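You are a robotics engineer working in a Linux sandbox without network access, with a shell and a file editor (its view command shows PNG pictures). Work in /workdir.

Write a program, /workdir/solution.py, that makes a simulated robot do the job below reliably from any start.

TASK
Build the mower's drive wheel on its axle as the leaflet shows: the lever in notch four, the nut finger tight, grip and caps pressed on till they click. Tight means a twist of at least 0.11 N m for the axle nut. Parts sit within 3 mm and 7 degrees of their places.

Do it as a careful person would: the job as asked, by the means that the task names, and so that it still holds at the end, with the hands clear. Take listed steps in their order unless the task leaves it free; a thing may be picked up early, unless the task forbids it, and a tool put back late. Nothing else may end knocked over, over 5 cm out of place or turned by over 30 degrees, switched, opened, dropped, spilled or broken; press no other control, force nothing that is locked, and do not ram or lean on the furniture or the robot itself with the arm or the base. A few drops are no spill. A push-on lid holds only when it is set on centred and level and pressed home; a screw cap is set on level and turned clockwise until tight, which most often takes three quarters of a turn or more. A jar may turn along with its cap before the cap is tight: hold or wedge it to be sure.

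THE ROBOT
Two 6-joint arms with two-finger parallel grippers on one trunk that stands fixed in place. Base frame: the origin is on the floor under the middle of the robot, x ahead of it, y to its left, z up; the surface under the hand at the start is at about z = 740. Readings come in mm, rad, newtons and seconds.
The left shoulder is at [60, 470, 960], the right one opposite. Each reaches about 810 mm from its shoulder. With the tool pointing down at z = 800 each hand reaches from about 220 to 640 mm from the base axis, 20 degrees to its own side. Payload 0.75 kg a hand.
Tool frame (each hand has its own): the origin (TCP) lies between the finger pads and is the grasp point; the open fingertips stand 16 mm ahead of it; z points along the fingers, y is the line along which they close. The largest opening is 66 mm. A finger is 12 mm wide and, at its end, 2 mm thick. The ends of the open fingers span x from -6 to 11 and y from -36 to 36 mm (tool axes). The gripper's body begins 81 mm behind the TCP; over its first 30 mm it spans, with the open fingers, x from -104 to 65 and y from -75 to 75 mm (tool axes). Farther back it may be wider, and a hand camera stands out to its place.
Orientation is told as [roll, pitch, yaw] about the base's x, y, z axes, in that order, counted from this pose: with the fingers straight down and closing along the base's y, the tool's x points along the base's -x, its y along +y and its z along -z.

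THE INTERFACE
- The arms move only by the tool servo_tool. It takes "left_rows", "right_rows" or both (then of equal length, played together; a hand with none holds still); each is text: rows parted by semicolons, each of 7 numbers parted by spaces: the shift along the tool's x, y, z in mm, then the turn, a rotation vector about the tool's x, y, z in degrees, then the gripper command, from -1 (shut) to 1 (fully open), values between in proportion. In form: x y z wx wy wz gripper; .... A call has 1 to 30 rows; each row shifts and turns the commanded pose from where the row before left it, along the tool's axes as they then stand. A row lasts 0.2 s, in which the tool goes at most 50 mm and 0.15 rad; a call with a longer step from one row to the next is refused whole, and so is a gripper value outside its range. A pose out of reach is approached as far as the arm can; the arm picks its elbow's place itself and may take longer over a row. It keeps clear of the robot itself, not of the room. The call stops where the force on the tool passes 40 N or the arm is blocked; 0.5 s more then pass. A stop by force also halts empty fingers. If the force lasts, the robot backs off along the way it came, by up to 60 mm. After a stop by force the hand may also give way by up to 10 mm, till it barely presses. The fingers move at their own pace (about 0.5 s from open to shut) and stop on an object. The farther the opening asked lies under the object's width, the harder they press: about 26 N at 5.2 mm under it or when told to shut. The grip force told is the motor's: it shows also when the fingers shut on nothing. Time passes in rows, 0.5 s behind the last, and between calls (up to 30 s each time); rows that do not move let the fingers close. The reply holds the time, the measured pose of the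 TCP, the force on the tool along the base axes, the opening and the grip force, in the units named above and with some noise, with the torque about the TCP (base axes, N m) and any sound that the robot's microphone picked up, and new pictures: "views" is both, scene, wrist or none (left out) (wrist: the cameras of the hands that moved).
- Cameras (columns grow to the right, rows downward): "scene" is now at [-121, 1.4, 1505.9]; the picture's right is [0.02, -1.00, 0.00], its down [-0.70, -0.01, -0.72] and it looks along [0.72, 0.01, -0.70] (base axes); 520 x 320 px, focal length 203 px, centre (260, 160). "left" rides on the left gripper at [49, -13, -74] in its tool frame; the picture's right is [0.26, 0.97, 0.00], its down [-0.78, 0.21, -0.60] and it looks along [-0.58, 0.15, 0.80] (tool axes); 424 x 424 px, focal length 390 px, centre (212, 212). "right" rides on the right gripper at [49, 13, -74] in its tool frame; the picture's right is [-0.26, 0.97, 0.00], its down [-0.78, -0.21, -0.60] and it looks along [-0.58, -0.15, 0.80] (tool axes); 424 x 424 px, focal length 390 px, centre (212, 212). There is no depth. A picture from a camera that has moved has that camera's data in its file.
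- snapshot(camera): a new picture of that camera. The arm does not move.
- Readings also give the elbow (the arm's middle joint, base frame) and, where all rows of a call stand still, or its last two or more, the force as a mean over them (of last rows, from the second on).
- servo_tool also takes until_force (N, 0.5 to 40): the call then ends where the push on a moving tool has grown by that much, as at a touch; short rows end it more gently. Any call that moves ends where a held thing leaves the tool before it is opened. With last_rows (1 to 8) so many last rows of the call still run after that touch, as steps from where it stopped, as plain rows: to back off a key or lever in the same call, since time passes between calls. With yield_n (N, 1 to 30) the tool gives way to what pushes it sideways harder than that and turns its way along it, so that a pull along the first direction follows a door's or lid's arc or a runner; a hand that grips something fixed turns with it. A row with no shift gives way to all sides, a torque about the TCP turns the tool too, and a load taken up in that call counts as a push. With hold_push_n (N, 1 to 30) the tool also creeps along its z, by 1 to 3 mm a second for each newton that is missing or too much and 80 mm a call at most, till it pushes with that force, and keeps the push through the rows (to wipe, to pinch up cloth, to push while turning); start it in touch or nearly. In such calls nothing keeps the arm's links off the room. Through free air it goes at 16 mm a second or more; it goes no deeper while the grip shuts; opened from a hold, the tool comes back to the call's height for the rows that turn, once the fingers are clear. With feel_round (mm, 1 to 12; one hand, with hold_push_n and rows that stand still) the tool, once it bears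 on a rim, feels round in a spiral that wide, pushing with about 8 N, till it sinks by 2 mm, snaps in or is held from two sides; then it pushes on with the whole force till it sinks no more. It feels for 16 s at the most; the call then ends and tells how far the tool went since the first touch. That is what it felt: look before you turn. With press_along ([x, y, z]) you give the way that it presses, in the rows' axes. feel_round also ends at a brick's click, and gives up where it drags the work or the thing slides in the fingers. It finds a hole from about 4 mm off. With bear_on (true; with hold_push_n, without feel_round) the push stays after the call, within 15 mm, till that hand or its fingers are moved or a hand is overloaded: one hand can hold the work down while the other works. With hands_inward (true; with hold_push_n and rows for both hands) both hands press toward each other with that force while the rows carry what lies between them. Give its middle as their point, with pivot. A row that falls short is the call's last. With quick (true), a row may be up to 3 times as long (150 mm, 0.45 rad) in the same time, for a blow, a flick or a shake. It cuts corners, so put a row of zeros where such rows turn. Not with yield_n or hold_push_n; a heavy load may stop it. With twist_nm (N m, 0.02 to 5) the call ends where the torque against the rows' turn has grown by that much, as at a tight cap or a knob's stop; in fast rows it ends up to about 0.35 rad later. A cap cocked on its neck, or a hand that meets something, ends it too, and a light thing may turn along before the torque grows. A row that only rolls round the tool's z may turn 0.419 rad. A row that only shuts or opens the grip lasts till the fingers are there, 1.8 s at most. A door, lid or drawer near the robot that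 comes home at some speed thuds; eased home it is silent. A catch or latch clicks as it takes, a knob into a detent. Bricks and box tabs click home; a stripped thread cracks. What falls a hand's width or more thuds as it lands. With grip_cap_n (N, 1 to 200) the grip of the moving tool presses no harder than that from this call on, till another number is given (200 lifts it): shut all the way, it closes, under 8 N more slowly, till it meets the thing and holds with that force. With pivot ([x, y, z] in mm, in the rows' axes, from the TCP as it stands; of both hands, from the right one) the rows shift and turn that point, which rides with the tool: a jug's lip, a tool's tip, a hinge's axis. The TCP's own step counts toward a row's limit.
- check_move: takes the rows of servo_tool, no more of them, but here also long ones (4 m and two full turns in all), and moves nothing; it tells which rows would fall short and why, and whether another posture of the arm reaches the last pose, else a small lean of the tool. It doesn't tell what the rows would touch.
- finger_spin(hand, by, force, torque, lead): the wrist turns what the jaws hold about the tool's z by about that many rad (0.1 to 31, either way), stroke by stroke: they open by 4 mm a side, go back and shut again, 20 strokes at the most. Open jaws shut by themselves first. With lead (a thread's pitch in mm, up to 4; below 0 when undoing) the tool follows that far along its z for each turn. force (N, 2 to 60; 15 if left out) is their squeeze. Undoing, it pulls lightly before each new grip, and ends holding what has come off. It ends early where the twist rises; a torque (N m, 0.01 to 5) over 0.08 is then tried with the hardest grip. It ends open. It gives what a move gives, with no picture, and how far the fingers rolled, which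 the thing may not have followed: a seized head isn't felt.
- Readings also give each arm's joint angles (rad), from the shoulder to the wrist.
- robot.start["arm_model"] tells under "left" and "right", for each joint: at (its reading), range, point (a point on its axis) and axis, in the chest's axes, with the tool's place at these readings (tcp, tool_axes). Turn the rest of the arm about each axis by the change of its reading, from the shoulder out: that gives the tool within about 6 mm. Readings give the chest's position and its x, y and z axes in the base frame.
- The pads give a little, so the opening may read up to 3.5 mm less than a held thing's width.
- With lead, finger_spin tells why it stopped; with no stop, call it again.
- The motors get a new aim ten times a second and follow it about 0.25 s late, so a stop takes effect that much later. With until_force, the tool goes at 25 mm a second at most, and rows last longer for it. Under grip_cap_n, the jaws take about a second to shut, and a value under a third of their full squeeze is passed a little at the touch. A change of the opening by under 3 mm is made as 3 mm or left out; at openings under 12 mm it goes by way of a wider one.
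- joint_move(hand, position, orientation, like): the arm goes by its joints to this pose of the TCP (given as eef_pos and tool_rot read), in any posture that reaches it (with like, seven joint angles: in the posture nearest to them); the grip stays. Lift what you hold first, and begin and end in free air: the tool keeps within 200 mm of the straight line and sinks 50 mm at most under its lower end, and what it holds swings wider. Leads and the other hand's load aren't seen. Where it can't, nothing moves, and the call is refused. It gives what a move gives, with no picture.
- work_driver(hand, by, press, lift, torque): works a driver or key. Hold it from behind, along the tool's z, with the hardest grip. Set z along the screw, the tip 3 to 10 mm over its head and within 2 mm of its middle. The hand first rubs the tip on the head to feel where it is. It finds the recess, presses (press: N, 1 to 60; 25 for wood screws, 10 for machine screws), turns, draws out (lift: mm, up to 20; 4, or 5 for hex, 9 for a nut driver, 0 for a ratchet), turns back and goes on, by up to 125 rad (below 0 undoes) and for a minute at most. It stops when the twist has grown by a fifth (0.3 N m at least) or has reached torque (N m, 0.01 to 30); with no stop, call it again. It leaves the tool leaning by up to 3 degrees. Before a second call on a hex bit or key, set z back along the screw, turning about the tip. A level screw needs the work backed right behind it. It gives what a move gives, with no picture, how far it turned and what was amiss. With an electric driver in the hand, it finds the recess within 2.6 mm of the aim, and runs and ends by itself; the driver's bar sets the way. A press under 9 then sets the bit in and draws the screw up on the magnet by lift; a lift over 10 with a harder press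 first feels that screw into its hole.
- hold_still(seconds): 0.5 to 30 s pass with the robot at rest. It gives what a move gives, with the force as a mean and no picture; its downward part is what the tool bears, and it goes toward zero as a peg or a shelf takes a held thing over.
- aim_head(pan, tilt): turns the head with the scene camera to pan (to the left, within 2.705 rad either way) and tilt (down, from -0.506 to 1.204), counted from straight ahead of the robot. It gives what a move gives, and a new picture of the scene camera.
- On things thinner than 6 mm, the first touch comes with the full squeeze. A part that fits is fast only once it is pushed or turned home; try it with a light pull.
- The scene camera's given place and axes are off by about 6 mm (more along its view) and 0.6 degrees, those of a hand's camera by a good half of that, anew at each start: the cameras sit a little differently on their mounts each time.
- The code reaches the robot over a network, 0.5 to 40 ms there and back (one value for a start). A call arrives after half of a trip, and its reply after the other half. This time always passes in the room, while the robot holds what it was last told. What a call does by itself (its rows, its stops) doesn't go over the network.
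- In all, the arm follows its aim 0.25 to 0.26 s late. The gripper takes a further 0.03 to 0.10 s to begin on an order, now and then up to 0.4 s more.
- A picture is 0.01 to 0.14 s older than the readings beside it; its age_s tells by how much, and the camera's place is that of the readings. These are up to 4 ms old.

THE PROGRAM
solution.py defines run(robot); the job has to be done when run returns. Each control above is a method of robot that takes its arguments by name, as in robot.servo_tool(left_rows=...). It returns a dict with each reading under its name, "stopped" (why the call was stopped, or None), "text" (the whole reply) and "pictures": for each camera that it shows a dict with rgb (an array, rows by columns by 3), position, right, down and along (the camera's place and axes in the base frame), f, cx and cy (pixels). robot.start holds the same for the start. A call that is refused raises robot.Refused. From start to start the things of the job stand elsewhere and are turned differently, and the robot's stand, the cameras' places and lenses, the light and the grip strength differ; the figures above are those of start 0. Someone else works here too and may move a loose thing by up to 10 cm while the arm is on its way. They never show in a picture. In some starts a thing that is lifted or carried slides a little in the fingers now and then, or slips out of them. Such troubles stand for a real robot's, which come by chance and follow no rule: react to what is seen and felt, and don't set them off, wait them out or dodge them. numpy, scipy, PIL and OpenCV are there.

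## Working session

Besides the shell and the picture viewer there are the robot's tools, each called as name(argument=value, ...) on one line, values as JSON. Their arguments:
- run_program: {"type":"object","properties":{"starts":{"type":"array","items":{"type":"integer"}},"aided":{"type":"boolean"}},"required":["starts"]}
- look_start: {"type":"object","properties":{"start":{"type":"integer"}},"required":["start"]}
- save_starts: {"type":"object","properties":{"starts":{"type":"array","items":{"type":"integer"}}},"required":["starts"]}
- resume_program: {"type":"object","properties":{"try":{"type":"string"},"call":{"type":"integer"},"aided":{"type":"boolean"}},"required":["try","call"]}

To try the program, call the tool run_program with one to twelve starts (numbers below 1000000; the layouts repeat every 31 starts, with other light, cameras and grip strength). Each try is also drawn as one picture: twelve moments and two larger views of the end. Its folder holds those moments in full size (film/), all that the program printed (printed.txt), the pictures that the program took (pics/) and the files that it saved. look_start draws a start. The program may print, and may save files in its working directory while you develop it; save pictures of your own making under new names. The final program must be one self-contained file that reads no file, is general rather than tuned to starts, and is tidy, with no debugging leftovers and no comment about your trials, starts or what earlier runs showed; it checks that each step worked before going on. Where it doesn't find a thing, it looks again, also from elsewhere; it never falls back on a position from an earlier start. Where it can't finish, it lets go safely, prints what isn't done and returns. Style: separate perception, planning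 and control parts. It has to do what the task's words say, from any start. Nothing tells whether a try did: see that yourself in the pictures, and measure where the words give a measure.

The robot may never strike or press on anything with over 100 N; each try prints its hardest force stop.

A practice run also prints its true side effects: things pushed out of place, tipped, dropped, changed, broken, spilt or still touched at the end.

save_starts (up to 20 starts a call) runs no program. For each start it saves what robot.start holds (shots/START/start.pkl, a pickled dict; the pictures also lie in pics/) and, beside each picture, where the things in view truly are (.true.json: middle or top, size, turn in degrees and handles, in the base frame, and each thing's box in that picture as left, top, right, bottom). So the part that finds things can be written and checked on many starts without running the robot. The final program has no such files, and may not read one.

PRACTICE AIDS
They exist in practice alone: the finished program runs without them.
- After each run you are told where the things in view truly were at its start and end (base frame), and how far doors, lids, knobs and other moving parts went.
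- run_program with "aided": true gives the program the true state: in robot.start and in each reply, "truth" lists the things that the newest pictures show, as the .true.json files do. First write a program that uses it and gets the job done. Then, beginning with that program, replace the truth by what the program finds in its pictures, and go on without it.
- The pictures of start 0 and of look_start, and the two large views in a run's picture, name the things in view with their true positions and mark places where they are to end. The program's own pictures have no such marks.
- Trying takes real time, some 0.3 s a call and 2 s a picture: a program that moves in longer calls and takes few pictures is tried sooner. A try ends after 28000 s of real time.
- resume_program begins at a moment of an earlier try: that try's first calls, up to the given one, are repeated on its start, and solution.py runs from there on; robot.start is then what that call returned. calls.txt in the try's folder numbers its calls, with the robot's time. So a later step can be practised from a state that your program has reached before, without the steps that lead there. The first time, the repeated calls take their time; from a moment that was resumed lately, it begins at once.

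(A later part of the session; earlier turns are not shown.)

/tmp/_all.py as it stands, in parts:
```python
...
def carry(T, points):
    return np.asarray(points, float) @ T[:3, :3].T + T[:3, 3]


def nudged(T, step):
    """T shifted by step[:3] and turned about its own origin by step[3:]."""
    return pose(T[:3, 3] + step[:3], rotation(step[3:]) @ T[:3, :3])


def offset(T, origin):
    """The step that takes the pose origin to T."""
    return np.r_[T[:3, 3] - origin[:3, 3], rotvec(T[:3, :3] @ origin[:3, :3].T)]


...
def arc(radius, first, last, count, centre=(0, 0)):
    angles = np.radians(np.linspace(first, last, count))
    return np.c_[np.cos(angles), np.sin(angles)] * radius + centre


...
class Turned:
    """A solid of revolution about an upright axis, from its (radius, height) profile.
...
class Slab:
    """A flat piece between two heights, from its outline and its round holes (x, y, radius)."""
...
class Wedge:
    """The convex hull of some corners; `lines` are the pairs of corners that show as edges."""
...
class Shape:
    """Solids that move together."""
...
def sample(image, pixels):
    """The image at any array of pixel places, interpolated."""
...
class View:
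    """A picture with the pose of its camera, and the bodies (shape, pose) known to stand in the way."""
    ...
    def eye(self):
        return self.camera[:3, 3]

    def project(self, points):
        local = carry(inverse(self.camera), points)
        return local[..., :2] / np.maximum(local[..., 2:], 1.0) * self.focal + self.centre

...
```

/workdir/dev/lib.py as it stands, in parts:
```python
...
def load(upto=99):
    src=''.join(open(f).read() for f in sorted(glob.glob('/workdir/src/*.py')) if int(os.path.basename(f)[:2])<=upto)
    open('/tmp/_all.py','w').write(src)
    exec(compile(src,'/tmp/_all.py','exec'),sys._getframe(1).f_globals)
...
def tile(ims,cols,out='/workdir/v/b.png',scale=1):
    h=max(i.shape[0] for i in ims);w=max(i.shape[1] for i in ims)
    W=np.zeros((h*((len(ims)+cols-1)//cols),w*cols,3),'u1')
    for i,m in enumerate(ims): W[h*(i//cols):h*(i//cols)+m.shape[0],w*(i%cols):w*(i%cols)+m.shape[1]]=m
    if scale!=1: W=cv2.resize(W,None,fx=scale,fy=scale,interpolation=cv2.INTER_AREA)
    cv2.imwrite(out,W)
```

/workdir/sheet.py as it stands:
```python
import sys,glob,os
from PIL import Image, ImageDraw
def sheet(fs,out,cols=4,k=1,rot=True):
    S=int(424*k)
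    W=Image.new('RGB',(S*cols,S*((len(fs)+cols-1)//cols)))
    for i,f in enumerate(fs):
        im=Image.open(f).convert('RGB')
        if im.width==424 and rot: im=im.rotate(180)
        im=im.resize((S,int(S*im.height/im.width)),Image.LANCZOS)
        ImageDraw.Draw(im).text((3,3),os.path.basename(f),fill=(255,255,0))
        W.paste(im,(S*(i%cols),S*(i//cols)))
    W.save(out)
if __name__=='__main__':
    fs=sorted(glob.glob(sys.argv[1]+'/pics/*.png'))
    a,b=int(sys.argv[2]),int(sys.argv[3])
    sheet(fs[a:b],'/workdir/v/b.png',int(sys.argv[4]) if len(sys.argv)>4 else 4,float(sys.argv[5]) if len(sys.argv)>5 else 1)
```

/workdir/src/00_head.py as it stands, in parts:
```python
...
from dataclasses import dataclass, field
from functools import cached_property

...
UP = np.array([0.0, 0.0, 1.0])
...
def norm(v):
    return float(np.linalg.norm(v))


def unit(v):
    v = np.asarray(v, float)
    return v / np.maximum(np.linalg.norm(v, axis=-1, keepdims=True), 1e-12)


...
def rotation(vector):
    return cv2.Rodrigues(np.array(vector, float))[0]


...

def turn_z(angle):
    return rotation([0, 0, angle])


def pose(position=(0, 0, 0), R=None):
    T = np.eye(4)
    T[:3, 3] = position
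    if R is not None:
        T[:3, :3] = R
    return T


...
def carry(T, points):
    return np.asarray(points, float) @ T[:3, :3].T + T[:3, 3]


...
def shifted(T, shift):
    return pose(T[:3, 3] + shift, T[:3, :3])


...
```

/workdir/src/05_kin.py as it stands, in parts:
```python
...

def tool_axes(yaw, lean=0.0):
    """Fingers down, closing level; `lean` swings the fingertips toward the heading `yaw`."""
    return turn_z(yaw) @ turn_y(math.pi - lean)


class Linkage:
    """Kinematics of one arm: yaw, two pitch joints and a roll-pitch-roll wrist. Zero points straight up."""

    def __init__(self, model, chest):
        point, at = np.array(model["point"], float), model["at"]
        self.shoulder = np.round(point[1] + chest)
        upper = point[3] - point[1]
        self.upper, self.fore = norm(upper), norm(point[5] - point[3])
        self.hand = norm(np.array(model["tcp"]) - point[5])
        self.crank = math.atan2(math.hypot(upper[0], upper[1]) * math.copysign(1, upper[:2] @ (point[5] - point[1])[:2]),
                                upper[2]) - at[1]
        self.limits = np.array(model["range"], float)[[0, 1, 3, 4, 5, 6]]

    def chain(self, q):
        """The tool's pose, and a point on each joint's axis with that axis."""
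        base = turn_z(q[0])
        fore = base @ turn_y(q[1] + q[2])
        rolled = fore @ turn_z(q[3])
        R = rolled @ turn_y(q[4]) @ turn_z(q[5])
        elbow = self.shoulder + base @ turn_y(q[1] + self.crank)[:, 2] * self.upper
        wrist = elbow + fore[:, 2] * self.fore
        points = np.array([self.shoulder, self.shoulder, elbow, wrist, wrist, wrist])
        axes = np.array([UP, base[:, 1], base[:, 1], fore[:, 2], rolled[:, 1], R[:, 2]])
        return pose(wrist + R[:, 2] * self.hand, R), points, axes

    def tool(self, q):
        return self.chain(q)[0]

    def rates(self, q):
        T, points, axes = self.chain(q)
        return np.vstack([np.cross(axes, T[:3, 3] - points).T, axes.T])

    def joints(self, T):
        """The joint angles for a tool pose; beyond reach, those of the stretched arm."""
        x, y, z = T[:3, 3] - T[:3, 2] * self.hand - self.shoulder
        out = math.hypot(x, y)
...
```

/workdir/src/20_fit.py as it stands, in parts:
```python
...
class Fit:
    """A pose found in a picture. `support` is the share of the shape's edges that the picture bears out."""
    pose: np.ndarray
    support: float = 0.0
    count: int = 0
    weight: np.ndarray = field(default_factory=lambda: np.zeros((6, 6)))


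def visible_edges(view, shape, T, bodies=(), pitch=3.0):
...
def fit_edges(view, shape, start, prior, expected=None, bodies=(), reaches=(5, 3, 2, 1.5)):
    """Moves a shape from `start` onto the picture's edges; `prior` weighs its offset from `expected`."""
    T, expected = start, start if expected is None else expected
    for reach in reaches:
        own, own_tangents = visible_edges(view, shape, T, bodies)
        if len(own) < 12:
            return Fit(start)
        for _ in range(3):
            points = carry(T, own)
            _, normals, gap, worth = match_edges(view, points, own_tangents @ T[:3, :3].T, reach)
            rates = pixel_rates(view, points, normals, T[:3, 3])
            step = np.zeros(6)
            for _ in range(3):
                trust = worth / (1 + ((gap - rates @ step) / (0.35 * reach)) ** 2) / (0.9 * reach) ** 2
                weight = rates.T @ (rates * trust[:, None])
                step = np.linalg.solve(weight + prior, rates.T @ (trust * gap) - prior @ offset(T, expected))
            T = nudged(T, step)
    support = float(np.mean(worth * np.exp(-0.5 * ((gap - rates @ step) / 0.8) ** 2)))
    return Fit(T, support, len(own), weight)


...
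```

View /workdir/v/b.png

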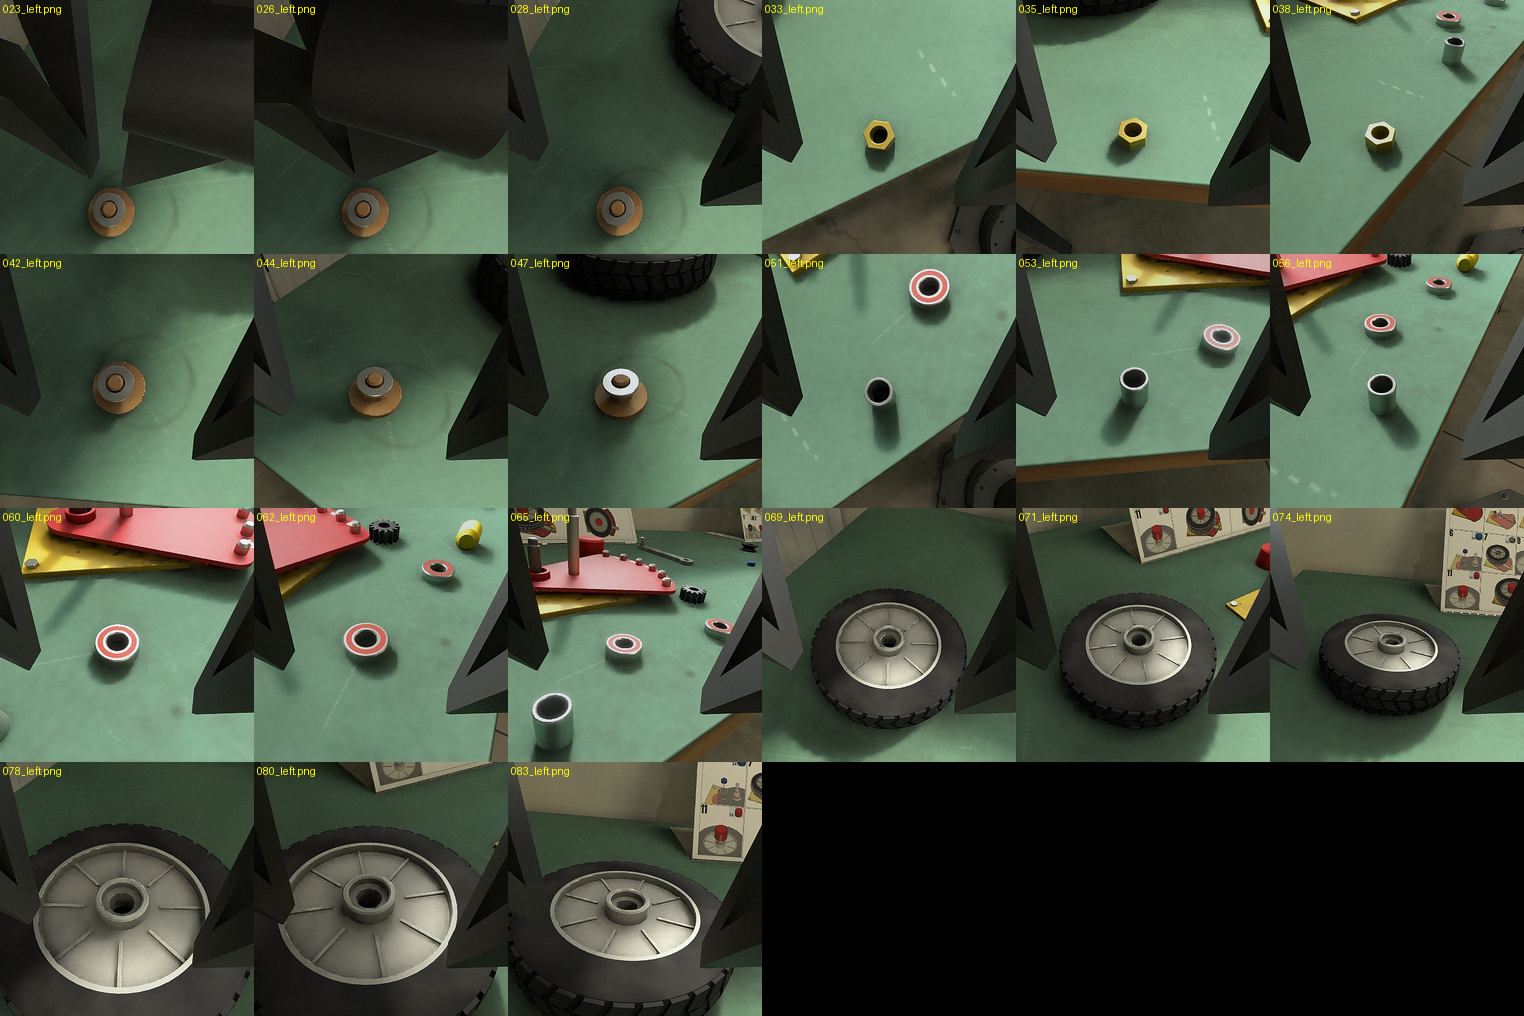

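```bash
cd /workdir && python3 sheet.py runs/004_start0 3 35 8 0.45; ls runs/003_start0/pics runs/002_start1/pics | grep png | tr '\n' ' '; ls v
```

```text
000_left.png 000_right.png 000_scene.png 000_left.png 000_right.png 000_scene.png 005_right.png 007_right.png 008_right.png 009_right.png 010_right.png 012_right.png 014_left.png 016_left.png 017_left.png 018_left.png 019_left.png 021_left.png a.png
b.png
```

View /workdir/v/b.png

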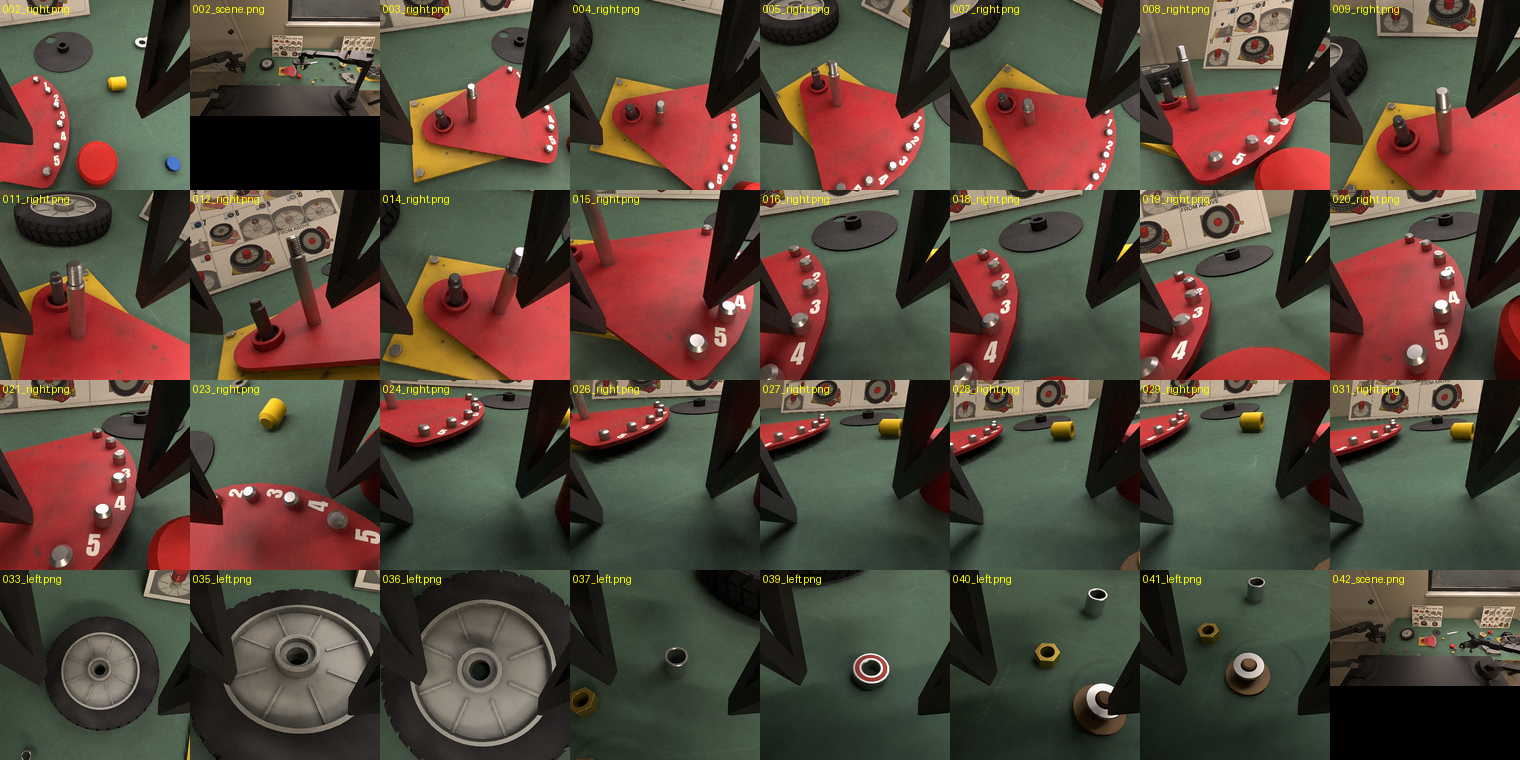

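```bash
cd /workdir && python3 sheet.py runs/003_start0 3 15 4 0.9
```

```text
(no output)
```

View /workdir/v/b.png

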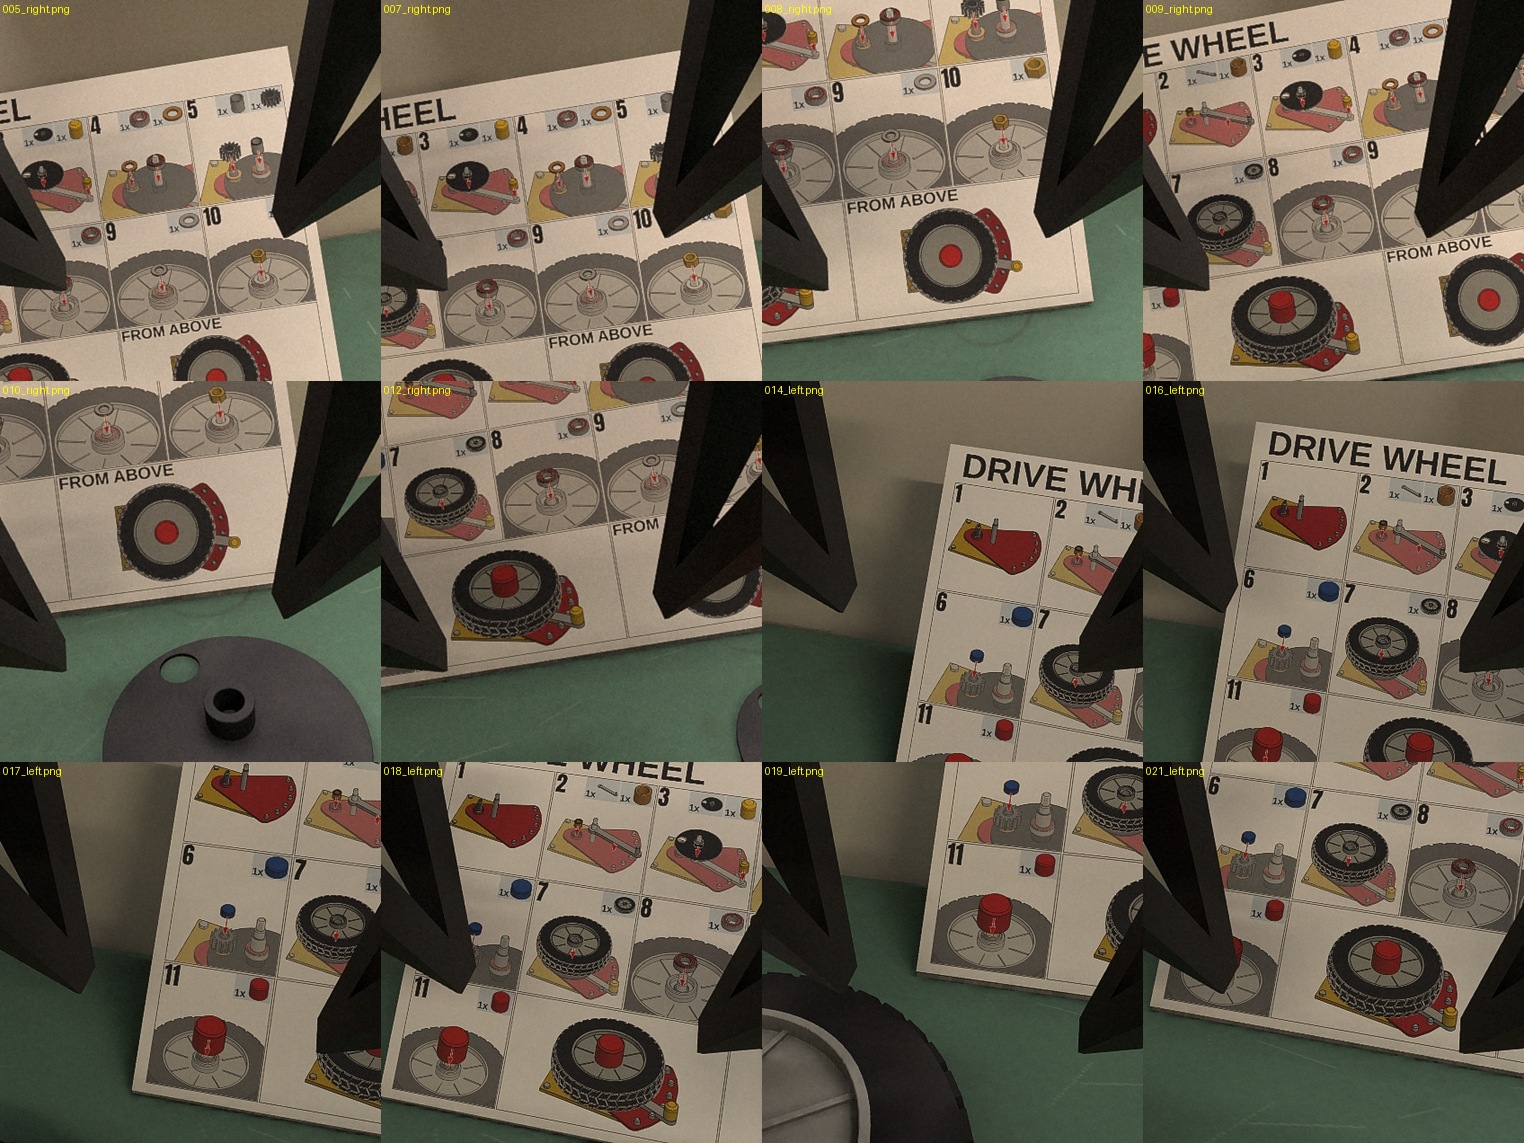

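```bash
cd /workdir/dev && cat > st.py <<'E'
from lib import *
load(50)
st=pickle.load(open('/workdir/shots/0/start.pkl','rb'))
print(st.keys());print(np.array(st['arm_model']['left']['range']))
for s in range(21):
    T={}
    for f in glob.glob(f'/workdir/shots/{s}/pics/*.true.json'):
        for t in json.load(open(f))['things']: T[(t['name'],tuple(t['centre'][:2]))]=t
    print(s,' '.join('%s(%d,%d)'%(n.split()[-1][:5] if n!='hub cap' else 'hub',*c) for n,c in sorted(T)), {t['foot_top_z'][0] for t in T.values()})
log=pickle.load(open('/workdir/runs/009_start3/log.pkl','rb'))
print(log[5][2].keys());print(log[5][2]['text'])
E
python3 st.py; cat ortho.py; tail -40 ../runs/009_start3/printed.txt | cut -c1-250 | tail -12
```

```text
dict_keys(['stopped', 'text', 'clock', 'left_eef_pos', 'left_tool_rot', 'left_contact_force', 'left_wrist_torque', 'left_gripper_width', 'left_grasp_force', 'left_joint angles', 'left_elbow', 'right_eef_pos', 'right_tool_rot', 'right_contact_force', 'right_wrist_torque', 'right_gripper_width', 'right_grasp_force', 'right_joint angles', 'right_elbow', 'chest position', 'chest axes', 'head pan, tilt', 'pictures', 'arm_model'])
[[-3.05  3.05]
 [-1.82  1.22]
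 [ 0.    0.  ]
 [ 0.03  3.11]
 [-3.05  3.05]
 [-1.83  2.2 ]
 [-3.05  3.05]]
0 beari(226,68) beari(277,214) wheel(502,235) shiel(549,-151) lever(540,-368) hub(324,-156) grip(437,-221) cap(301,-250) gear(296,-416) sleev(342,323) {740.0}
1 beari(515,380) beari(548,26) wheel(437,189) shiel(396,-226) lever(644,-341) hub(513,-270) grip(263,-116) {740.0}
2 beari(339,-40) beari(364,25) bushi(414,77) wheel(438,216) shiel(415,-423) lever(593,45) hub(645,-261) grip(332,-548) gear(656,-416) sleev(436,401) washe(300,305) {754.0, 740.0}
3 nut(391,99) beari(407,55) bushi(458,-300) wheel(574,174) shiel(572,-351) lever(402,-586) hub(594,-205) leafl(806,-153) grip(459,-446) gear(358,-471) washe(300,205) {754.0, 740.0}
4 beari(351,126) beari(367,254) washe(305,-400) wheel(534,113) shiel(453,-412) lever(594,-380) hub(304,-5) grip(495,-285) cap(286,-335) gear(328,-147) {754.0, 740.0}
5 nut(467,327) beari(321,360) beari(592,28) bushi(594,-173) wheel(540,175) shiel(444,-289) lever(685,-401) hub(600,-113) grip(354,-502) gear(321,-178) sleev(368,99) washe(300,305) {754.0, 740.0}
6 beari(234,105) beari(585,-97) washe(255,-400) wheel(492,206) shiel(374,-333) lever(497,-496) hub(511,-101) grip(492,-330) cap(274,-448) gear(428,-592) sleev(399,16) {754.0, 740.0}
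7 beari(419,450) beari(437,365) washe(355,-300) wheel(560,223) shiel(530,-236) lever(663,-365) hub(361,60) grip(441,-521) gear(365,-387) sleev(583,377) washe(350,355) {754.0, 738.0, 740.0}
8 beari(273,137) beari(326,2) bushi(324,-156) washe(305,-350) wheel(507,143) shiel(530,-353) lever(590,-126) hub(287,-78) grip(643,-242) cap(402,-290) gear(259,-289) {754.0, 740.0}
9 beari(238,-74) beari(404,329) bushi(628,-286) wheel(422,164) shiel(450,-339) lever(300,-212) hub(507,3) grip(448,-472) cap(479,-241) gear(234,-458) washe(250,255) {754.0, 740.0}
10 nut(524,74) beari(353,111) beari(354,-213) bushi(394,-121) washe(355,-400) wheel(516,236) shiel(409,-492) lever(489,-294) hub(674,-280) grip(727,-460) cap(514,-496) gear(604,-432) sleev(355,348) washe(350,255) {754.0, 740.0}
11 nut(502,-119) beari(305,31) beari(581,-118) bushi(531,-243) wheel(508,121) shiel(372,-297) lever(600,-450) hub(283,-175) grip(520,-338) gear(443,-440) sleev(356,44) {740.0}
12 nut(461,359) beari(293,-182) beari(324,323) wheel(490,177) shiel(422,-341) lever(635,-302) hub(510,-19) leafl(736,-33) grip(427,-218) gear(351,-217) {740.0}
13 nut(405,77) beari(234,66) beari(350,95) wheel(485,216) shiel(477,-395) lever(311,-216) hub(414,1) grip(579,-545) cap(689,-321) gear(319,-493) {740.0}
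14 nut(325,246) beari(406,111) beari(551,113) bushi(587,-299) washe(305,-350) wheel(516,351) shiel(463,-277) lever(604,-413) hub(573,39) leafl(750,-98) grip(511,-407) gear(424,-502) sleev(469,108) {754.0, 740.0}
15 beari(315,13) bushi(519,-328) washe(305,-350) wheel(554,163) shiel(410,-341) lever(575,-376) hub(408,-202) grip(259,-261) gear(489,-510) sleev(353,214) {754.0, 740.0}
16 nut(380,206) beari(318,154) bushi(442,-251) washe(305,-350) wheel(535,154) shiel(310,-92) lever(443,-370) hub(594,-202) grip(332,-288) gear(269,-265) sleev(296,380) washe(300,305) {754.0, 740.0}
17 nut(358,236) beari(397,-43) beari(412,56) washe(405,-250) wheel(588,306) shiel(465,-402) lever(670,-217) hub(666,-44) grip(387,-112) cap(556,-375) gear(468,-85) sleev(370,123) {754.0, 740.0}
18 nut(546,26) beari(289,-192) beari(313,-86) bushi(379,-553) wheel(449,237) shiel(462,-381) lever(515,-269) hub(554,-543) leafl(758,-48) grip(444,-489) gear(451,-555) sleev(427,36) {740.0}
19 beari(433,308) beari(611,-25) bushi(341,-124) wheel(577,317) shiel(459,-176) lever(627,-198) hub(361,66) grip(410,-318) cap(514,-272) gear(497,-368) sleev(576,176) washe(350,355) {754.0, 740.0}
20 nut(318,49) beari(385,-85) beari(397,-6) bushi(391,-185) washe(355,-450) wheel(566,126) shiel(581,-637) lever(624,-351) hub(617,-504) grip(365,-567) cap(691,-515) gear(422,-524) sleev(478,305) washe(350,205) {754.0, 740.0}
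dict_keys(['stopped', 'text', 'clock', 'left_eef_pos', 'left_tool_rot', 'left_contact_force', 'left_mean force', 'left_wrist_torque', 'left_gripper_width', 'left_grasp_force', 'left_joint angles', 'left_elbow', 'right_eef_pos', 'right_tool_rot', 'right_contact_force', 'right_mean force', 'right_wrist_torque', 'right_gripper_width', 'right_grasp_force', 'right_joint angles', 'right_elbow', "right joints allow a turn about the tool's z of", 'chest position', 'chest axes', 'head pan, tilt', 'truth', 'pictures'])
clock: 14.4
left_eef_pos: [247.8, 418.8, 948.4]
left_tool_rot: [-0.021, -0.005, 0.007]
left_contact_force: [2.6, -0.7, 0.0]
left_mean force: [2.0, -0.72, -0.03]
left_wrist_torque: [0.04, 0.04, 0.0]
left_gripper_width: 65.9
left_grasp_force: 0.0
left_joint angles: [0.246, -0.49, 0.0, 2.417, 0.021, 1.206, 0.244]
left_elbow: [-25.9, 492.0, 1253.1]
right_eef_pos: [346.0, -542.4, 850.8]
right_tool_rot: [0.026, 0.246, -0.797]
right_contact_force: [-1.8, 0.8, 0.9]
right_mean force: [-2.55, 1.09, 0.86]
right_wrist_torque: [0.01, 0.12, 0.05]
right_gripper_width: 65.9
right_grasp_force: 0.2
right_joint angles: [-0.337, 0.178, 0.0, 2.124, 0.152, 1.056, 0.374]
right_elbow: [166.1, -506.9, 1244.8]
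right joints allow a turn about the tool's z of: [2.618, -3.316]
chest position: [0.1, 0.1, 959.8]
chest axes: [[1.0, 0.0, 0.0], [0.0, 1.0, 0.0], [0.0, 0.0, 1.0]]
head pan, tilt: [-0.386, 0.909]
import pickle,numpy as np,cv2,json,glob
def ortho(c,z=750,x0=150,x1=800,y0=-700,y1=600,s=2.):
    xs=np.arange(x1,x0,-s);ys=np.arange(y1,y0,-s)
    X,Y=np.meshgrid(xs,ys,indexing='ij');P=np.stack([X,Y,X*0+z],-1)-c['position']
    d=P@c['along'];u=P@c['right']/d*c['f']+c['cx']-.5;v=P@c['down']/d*c['f']+c['cy']-.5
    return cv2.remap(c['rgb'],u.astype('f4'),v.astype('f4'),cv2.INTER_CUBIC)
if __name__=='__main__':
    ims=[]
    for i in range(21):
        s=pickle.load(open(f'shots/{i}/start.pkl','rb'))
        o=ortho(s['pictures']['scene']);o=(255*(o/255.)**0.7).astype('u1')
        for sy in(470,-470): cv2.circle(o,(int((600-sy)/2),int((800-60)/2)),300,(0,255,255),1)
        cv2.putText(o,str(i),(5,20),0,0.7,(255,255,0),2)
        ims.append(o)
    W=np.vstack([np.hstack(ims[i:i+3]) for i in range(0,21,3)])
    cv2.imwrite('v/b.png',cv2.resize(W[...,::-1],None,fx=0.85,fy=0.85,interpolation=cv2.INTER_AREA))
0.0 [[-0.4, -1.5, -0.5], [-0.0, -1.2, -2.1], [0.7, -1.0, 0.9], [0.8, -0.9, 1.3], [-0.3, -1.0, 0.6]] 
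0.0 [[0.2, -0.6, 1.4], [0.8, -0.6, -1.3], [1.0, 0.3, 2.7], [0.0, 0.3, 1.4], [0.9, 0.0, 0.2]] [[-1, -37, 9, -13, -10, -5], [1, 1, 19, 6, -6, -3]]
0.4 [[0.2, -2.7, -0.5], [-0.6, -1.2, -1.2], [-0.9, -0.2, -1.6], [-0.7, 0.7, 0.6], [-2.6, -1.8, -1.0]] 
0.4 [[-0.4, -2.4, 2.7], [-0.5, -1.9, 0.6], [-0.4, -0.9, 0.4], [-0.4, 0.0, 0.1], [1.2, -0.2, -0.1]] 
0.4 [[1.7, 1.4, 2.0], [0.7, -0.4, 0.8], [0.4, -0.4, 0.4], [0.2, -0.4, 0.2], [1.1, -0.5, 1.2]] 
0.4 [[1.2, 0.9, 0.1], [0.5, 0.0, -0.1], [0.4, -0.9, 0.0], [0.2, -1.1, 0.1], [-0.7, -0.4, 1.6]] 
0.4 [[1.4, -1.8, 0.4], [0.1, -0.2, 0.0], [-1.5, 0.1, -0.7], [-1.7, 0.4, -1.8], [0.6, -0.3, 0.6]] [[-1, -31, 3, 11, -7, -6], [1, 7, 9, 10, -2, -4]]
0.4 [[1.1, 0.4, 0.3], [-0.8, 0.6, 0.6], [-0.1, 1.1, 1.1], [0.1, 0.1, 0.7], [0.2, -1.5, 0.6]] 
0.4 [[0.6, -0.2, 2.0], [0.1, -0.2, -0.1], [-0.9, -0.1, -2.7], [0.1, 0.3, 0.0], [0.5, 0.8, -1.4]] 
0.4 [[1.0, 0.6, 0.5], [0.8, 0.6, 0.2], [0.8, 0.6, 0.1], [0.9, 0.7, 0.1], [1.3, -0.4, 2.9]] 
0.4 [[0.7, 2.1, 2.0], [0.5, 0.1, 0.1], [0.5, -0.0, 0.0], [0.5, -0.0, 0.2], [0.5, -0.1, 0.8]] 
0.4 [[-0.0, -2.2, 1.1], [-0.1, -1.9, 0.8], [-0.3, -1.9, 0.5], [-0.4, -1.2, 0.2], [0.4, -0.4, -0.0]] [[-3, -26, 2, 13, -13, -11], [0, 9, 12, 14, -6, -9]]
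```

```bash
cd /workdir && python3 - <<'E'
import re
p='src/00_head.py';s=open(p).read()
s=s.replace('''def turn_z(angle):
    return rotation([0, 0, angle])


def pose(position=(0, 0, 0), R=None):
    T = np.eye(4)
    T[:3, 3] = position
    if R is not None:
        T[:3, :3] = R
    return T
''','''def turn_about(axis, angle):
    """Rotations about a coordinate axis, for one angle or an array of them."""
    i, j = (axis + 1) % 3, (axis + 2) % 3
    R = np.zeros(np.shape(angle) + (3, 3))
    R[..., axis, axis] = 1
    R[..., i, i] = R[..., j, j] = np.cos(angle)
    R[..., j, i] = np.sin(angle)
    R[..., i, j] = -R[..., j, i]
    return R


turn_x, turn_y, turn_z = (partial(turn_about, axis) for axis in range(3))


def pose(position=(0, 0, 0), R=np.eye(3)):
    T = np.zeros(np.broadcast_shapes(np.shape(position)[:-1], R.shape[:-2]) + (4, 4))
    T[..., :3, :3], T[..., :3, 3], T[..., 3, 3] = R, position, 1
    return T
''')
s=s.replace("from functools import cached_property","from functools import cached_property, partial")
s=s.replace('''    return np.asarray(points, float) @ T[:3, :3].T + T[:3, 3]
''','''    shift = T[..., None, :3, 3] if T.ndim > 2 else T[:3, 3]
    return np.asarray(points, float) @ np.swapaxes(T[..., :3, :3], -1, -2) + shift
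''')
s=s.replace('''    return pose(T[:3, 3] + shift, T[:3, :3])
''','''    return pose(T[..., :3, 3] + shift, T[..., :3, :3])
''')
s+='''

def grid(*axes):
    """All combinations of the values on some axes, as one flat array per axis."""
    return [values.ravel() for values in np.meshgrid(*axes, indexing="ij")]
'''
open(p,'w').write(s)
open('src/05_kin.py','w').write('''

def tool_axes(yaw, lean=0.0):
    """Fingers down, closing level; `lean` swings the fingertips toward the heading `yaw`."""
    return turn_z(yaw) @ turn_y(math.pi - lean)


class Linkage:
    """Kinematics of one arm: yaw, two pitch joints and a roll-pitch-roll wrist. Zero points straight up."""

    def __init__(self, model, chest):
        point, at = np.array(model["point"], float), model["at"]
        self.shoulder = np.round(point[1] + chest)
        upper = point[3] - point[1]
        self.upper, self.fore = norm(upper), norm(point[5] - point[3])
        self.hand = norm(np.array(model["tcp"]) - point[5])
        self.crank = math.atan2(upper[:2] @ unit((point[5] - point[1])[:2]), upper[2]) - at[1]

    def chain(self, q):
        """The tool's pose, and a point on each joint's axis with that axis."""
        q = np.moveaxis(q, -1, 0)
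        base = turn_z(q[0])
        fore = base @ turn_y(q[1] + q[2])
        rolled = fore @ turn_z(q[3])
        R = rolled @ turn_y(q[4]) @ turn_z(q[5])
        elbow = self.shoulder + (base @ turn_y(q[1] + self.crank))[..., 2] * self.upper
        wrist = elbow + fore[..., 2] * self.fore
        points = self.shoulder, self.shoulder, elbow, wrist, wrist, wrist
        axes = UP, base[..., 1], base[..., 1], fore[..., 2], rolled[..., 1], R[..., 2]
        return pose(wrist + R[..., 2] * self.hand, R), points, axes

    def tool(self, q):
        return self.chain(q)[0]

    def rates(self, q, point=None):
        """How a point that rides with the tool shifts and turns with each joint."""
        T, points, axes = self.chain(q)
        point = T[:3, 3] if point is None else point
        return np.vstack([np.cross(axes, point - np.array(points)).T, np.transpose(axes)])

    def joints(self, T, least_bend=0.0):
        """The joint angles for tool poses; beyond reach, those of the arm with the least bend of its elbow."""
        x, y, z = np.moveaxis(T[..., :3, 3] - T[..., :3, 2] * self.hand - self.shoulder, -1, 0)
        out, yaw = np.hypot(x, y), np.arctan2(y, x)
        cosine = (out * out + z * z - self.upper ** 2 - self.fore ** 2) / (2 * self.upper * self.fore)
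        bend = np.arccos(np.clip(cosine, -1, math.cos(least_bend)))
        raised = np.arctan2(out, z) - np.arctan2(self.fore * np.sin(bend), self.upper + self.fore * np.cos(bend))
        M = turn_y(-raised - bend) @ turn_z(-yaw) @ T[..., :3, :3]
        return np.stack([yaw, raised - self.crank, bend + self.crank, np.arctan2(M[..., 1, 2], M[..., 0, 2]),
                         np.arccos(np.clip(M[..., 2, 2], -1, 1)), np.arctan2(M[..., 2, 1], -M[..., 2, 0])], -1)

    def bearing(self, point):
        return math.atan2(point[1] - self.shoulder[1], point[0] - self.shoulder[0])
''')
E
cd dev && cat > sc.py <<'E'
from lib import *
load(20)
from mb import plate_outline
t=pickle.load(open('fix2.pkl','rb'));t={k:v*(1 if k in('ca','ga') else 1.031) for k,v in t.items()};print({k:round(float(v),2) for k,v in t.items()})
ims=[]
for s in range(21):
    st=pickle.load(open(f'/workdir/shots/{s}/start.pkl','rb'));v=View(st['pictures']['scene'])
    x,y=np.meshgrid(np.arange(200,760,4.),np.arange(-500,500,4.),indexing='ij')
    c=sample(v.rgb.astype('f4'),v.project(np.stack([x,y,x*0+752],-1)))
    r,g,b=np.moveaxis(np.log(c+8),-1,0)
    red=np.clip((r-g-0.2)/0.4,0,1);yel=np.clip((g-b-0.5)/0.4,0,1)*np.clip((r-g+.05)/.1,0,1)*(1-red)
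    ims.append(np.vstack([c[::-1,::-1,::-1],np.stack([0*red,yel,red],-1)[::-1,::-1]*255]).astype('u1'))
tile(ims,7,scale=.9)
E
python3 sc.py
```

```text
{'R': 119.78, 'ca': 42.16, 'rc': 14.01, 'nx': -48.14, 'nr': 25.9, 'z': 16.33, 'zb': 12.68, 'y0': -91.86, 'y1': 52.25, 'yw': 61.86, 'yz': 4.18, 'gr': 5.06, 'gr2': 3.43, 'gz1': 23.1, 'gz': 25.32, 'gR': 107.85, 'ga': 8.01, 'ar': 6.25, 'ar2': 4.98, 'ar3': 3.62, 'az1': 77.15, 'az2': 78.35, 'az3': 91.79, 'az': 93.53, 'px': -41.99, 'pr': 5.98, 'pr2': 4.42, 'pr3': 3.51, 'pz1': 48.68, 'pz2': 49.89, 'pz3': 54.83, 'pz': 56.04, 'sr': 13.75, 'sr2': 10.52, 'sz': 23.93}
```

View /workdir/v/b.png

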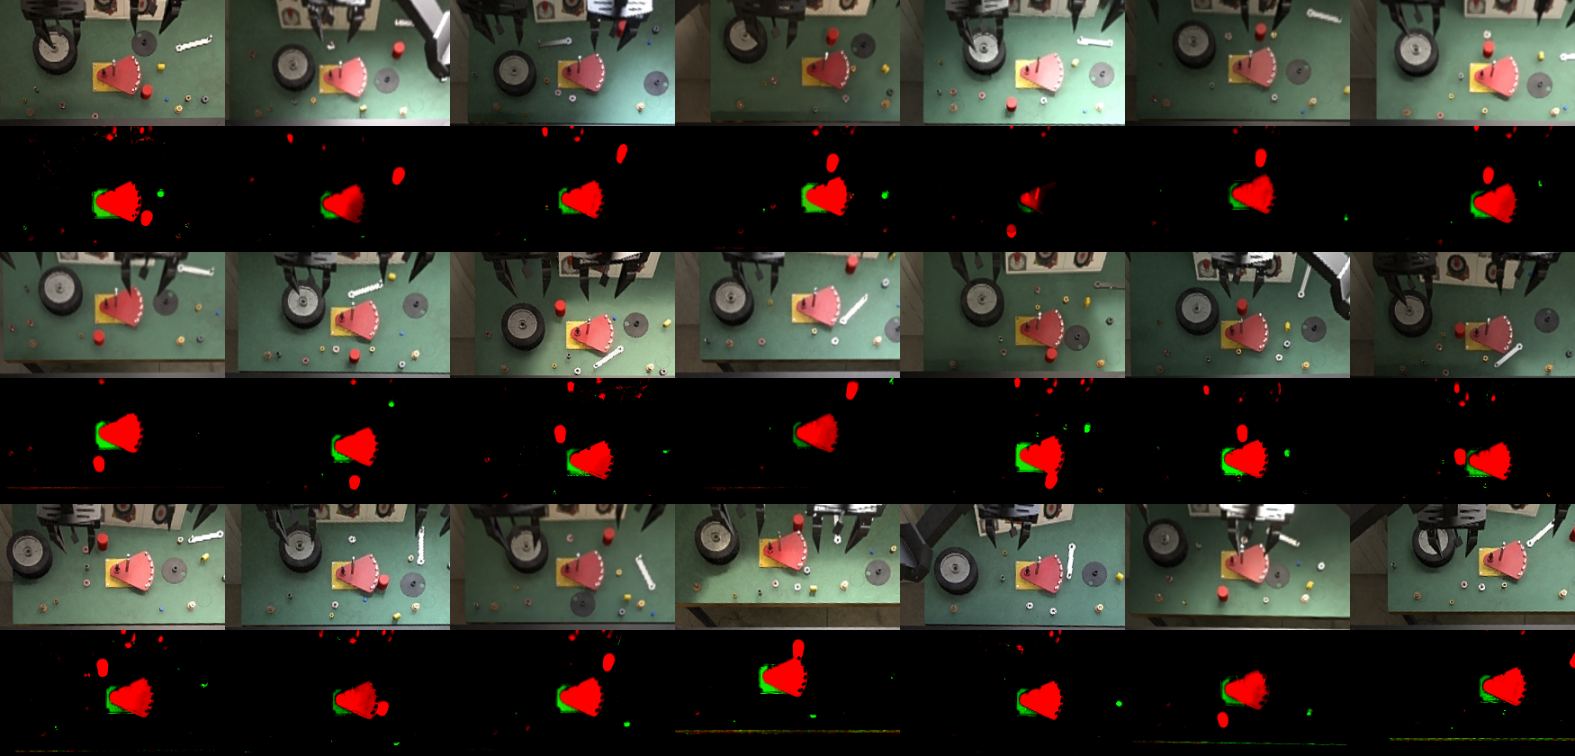

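```bash
cd /workdir && cat > src/12_bulk.py <<'E'


class Round:
    """The room that an upright disc or ring takes, from the table up to `top`."""

    def __init__(self, radius, top, at=(0, 0), inner=-math.inf):
        self.radius, self.top, self.at, self.inner = radius, top, np.array(at, float), inner

    def placed(self, T):
        at = carry(T, [*self.at, self.top])
        return Round(self.radius, at[2], at[:2], self.inner)

    def gaps(self, points):
        out = np.hypot(points[..., 0] - self.at[0], points[..., 1] - self.at[1])
        return np.maximum(np.maximum(out - self.radius, self.inner - out), points[..., 2] - self.top)


class Block:
    """The room that a convex outline takes, from the table up to `top`."""

    def __init__(self, corners, top):
        self.corners, self.top = np.array(corners, float), top
        self.at = self.corners.mean(0)
        self.radius = float(np.linalg.norm(self.corners - self.at, axis=1).max())
        self.sides = ConvexHull(self.corners).equations

    def placed(self, T):
        corners = carry(T, np.c_[self.corners, np.full(len(self.corners), self.top)])
        return Block(corners[:, :2], corners[:, 2].max())

    def gaps(self, points):
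        out = (points[..., :2] @ self.sides[:, :2].T + self.sides[:, 2]).max(-1)
        return np.maximum(out, points[..., 2] - self.top)


def oblong(x0, x1, y0, y1):
    return [(x0, y0), (x1, y0), (x1, y1), (x0, y1)]
E
cat > src/14_things.py <<'E'


# ====================================================================== the things of the job

# The fixture's frame: origin on the table under the axle, x toward the middle notch.
PLATE_TOP, AXLE_TOP, SHAFT_TOP, SHAFT_X = 16.3, 93.5, 56.0, -42.0
PLATE = np.vstack([arc(119.8, -33.7, 33.7, 9), arc(14.0, 42.2, 114.5, 6, (78.4, 71.0)),
                   arc(25.9, 114.5, 245.5, 13, (-48.1, 0)), arc(14.0, -114.5, -42.2, 6, (78.4, -71.0))])
FOOT = oblong(-91.9, 52.2, -61.9, 61.9)
PEGS = arc(107.9, -40, 40, 6)
FIXTURE = Shape(
    Slab(PLATE, 12.7, PLATE_TOP), Slab(FOOT, 0, 4.2, underside=False),
    *(Turned([(5.05, PLATE_TOP), (5.05, 23.1), (3.4, 25.3), (0, 25.3)], peg) for peg in PEGS),
    Turned([(6.25, PLATE_TOP), (6.25, 77.2), (5, 78.4), (5, 91.8), (3.6, AXLE_TOP), (0, AXLE_TOP)]),
    Turned([(6, PLATE_TOP), (6, 48.7), (4.4, 49.9), (4.4, 54.8), (3.5, SHAFT_TOP), (0, SHAFT_TOP)],
           (SHAFT_X, 0), faint=(0,)),
    Turned([(13.75, PLATE_TOP), (13.75, 23.9), (10.5, 23.9), (10.5, PLATE_TOP)], (SHAFT_X, 0), faint=(3,)))
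FIXTURE_BULK = [Block(PLATE[::3], PLATE_TOP), Block(FOOT, 9), Round(6.3, AXLE_TOP), Round(6, SHAFT_TOP, (SHAFT_X, 0)),
                Round(13.8, 24, (SHAFT_X, 0)), *(Round(5, 25.3, peg) for peg in PEGS)]
LEAFLET_BULK = Block(oblong(-330, 330, 275, 450), 275)

# Cross sections of a finger in the tool's frame: z, the span of x, and the span of y outside the opening.
FINGER = ((16.3, -1.9, 8.2, 0, 1.8), (-40, -21.6, 19.6, 5.2, 25.7), (-50, -25, 23.5, 6, 27), (-62, -25, 23.5, 7, 27))


def finger_shape(opening):
    return Shape(*(Wedge([(x, side * (opening / 2 + y), z) for z, x0, x1, y0, y1 in FINGER
                          for x in (x0, x1) for y in (y0, y1)]) for side in (-1, 1)))
E
python3 - <<'E'
import numpy as np,math
R=119.78;rc=14.01;a=math.radians(42.16);c=np.array([math.cos(a),math.sin(a)])*(R-rc);n=np.array([-48.14,0]);d=c-n
print(c,math.degrees(math.atan2(d[1],d[0])+math.acos((25.9-rc)/np.linalg.norm(d))))
p='/workdir/src/20_fit.py';s=open(p).read()
s=s.replace('''    count: int = 0
    weight: np.ndarray = field(default_factory=lambda: np.zeros((6, 6)))
''','''    count: int = 0
    weight: np.ndarray = field(default_factory=lambda: np.zeros((6, 6)))
    unbiased: np.ndarray = None
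''').replace('''    """A pose found in a picture. `support` is the share of the shape's edges that the picture bears out."""''','''    """A pose found in a picture.

    `support` is the share of `count` edge samples that the picture bears out. `unbiased` is the pose by the
    picture alone, and `weight` tells how firmly the picture holds it.
    """''').replace('''    return Fit(T, support, len(own), weight)''','''    return Fit(T, support, len(own), weight,
               nudged(T, np.linalg.solve(weight + 0.02 * prior, prior @ offset(T, expected))))''')
open(p,'w').write(s)
E
```

```text
[78.40448383 70.99316738] 114.59267545906214
```

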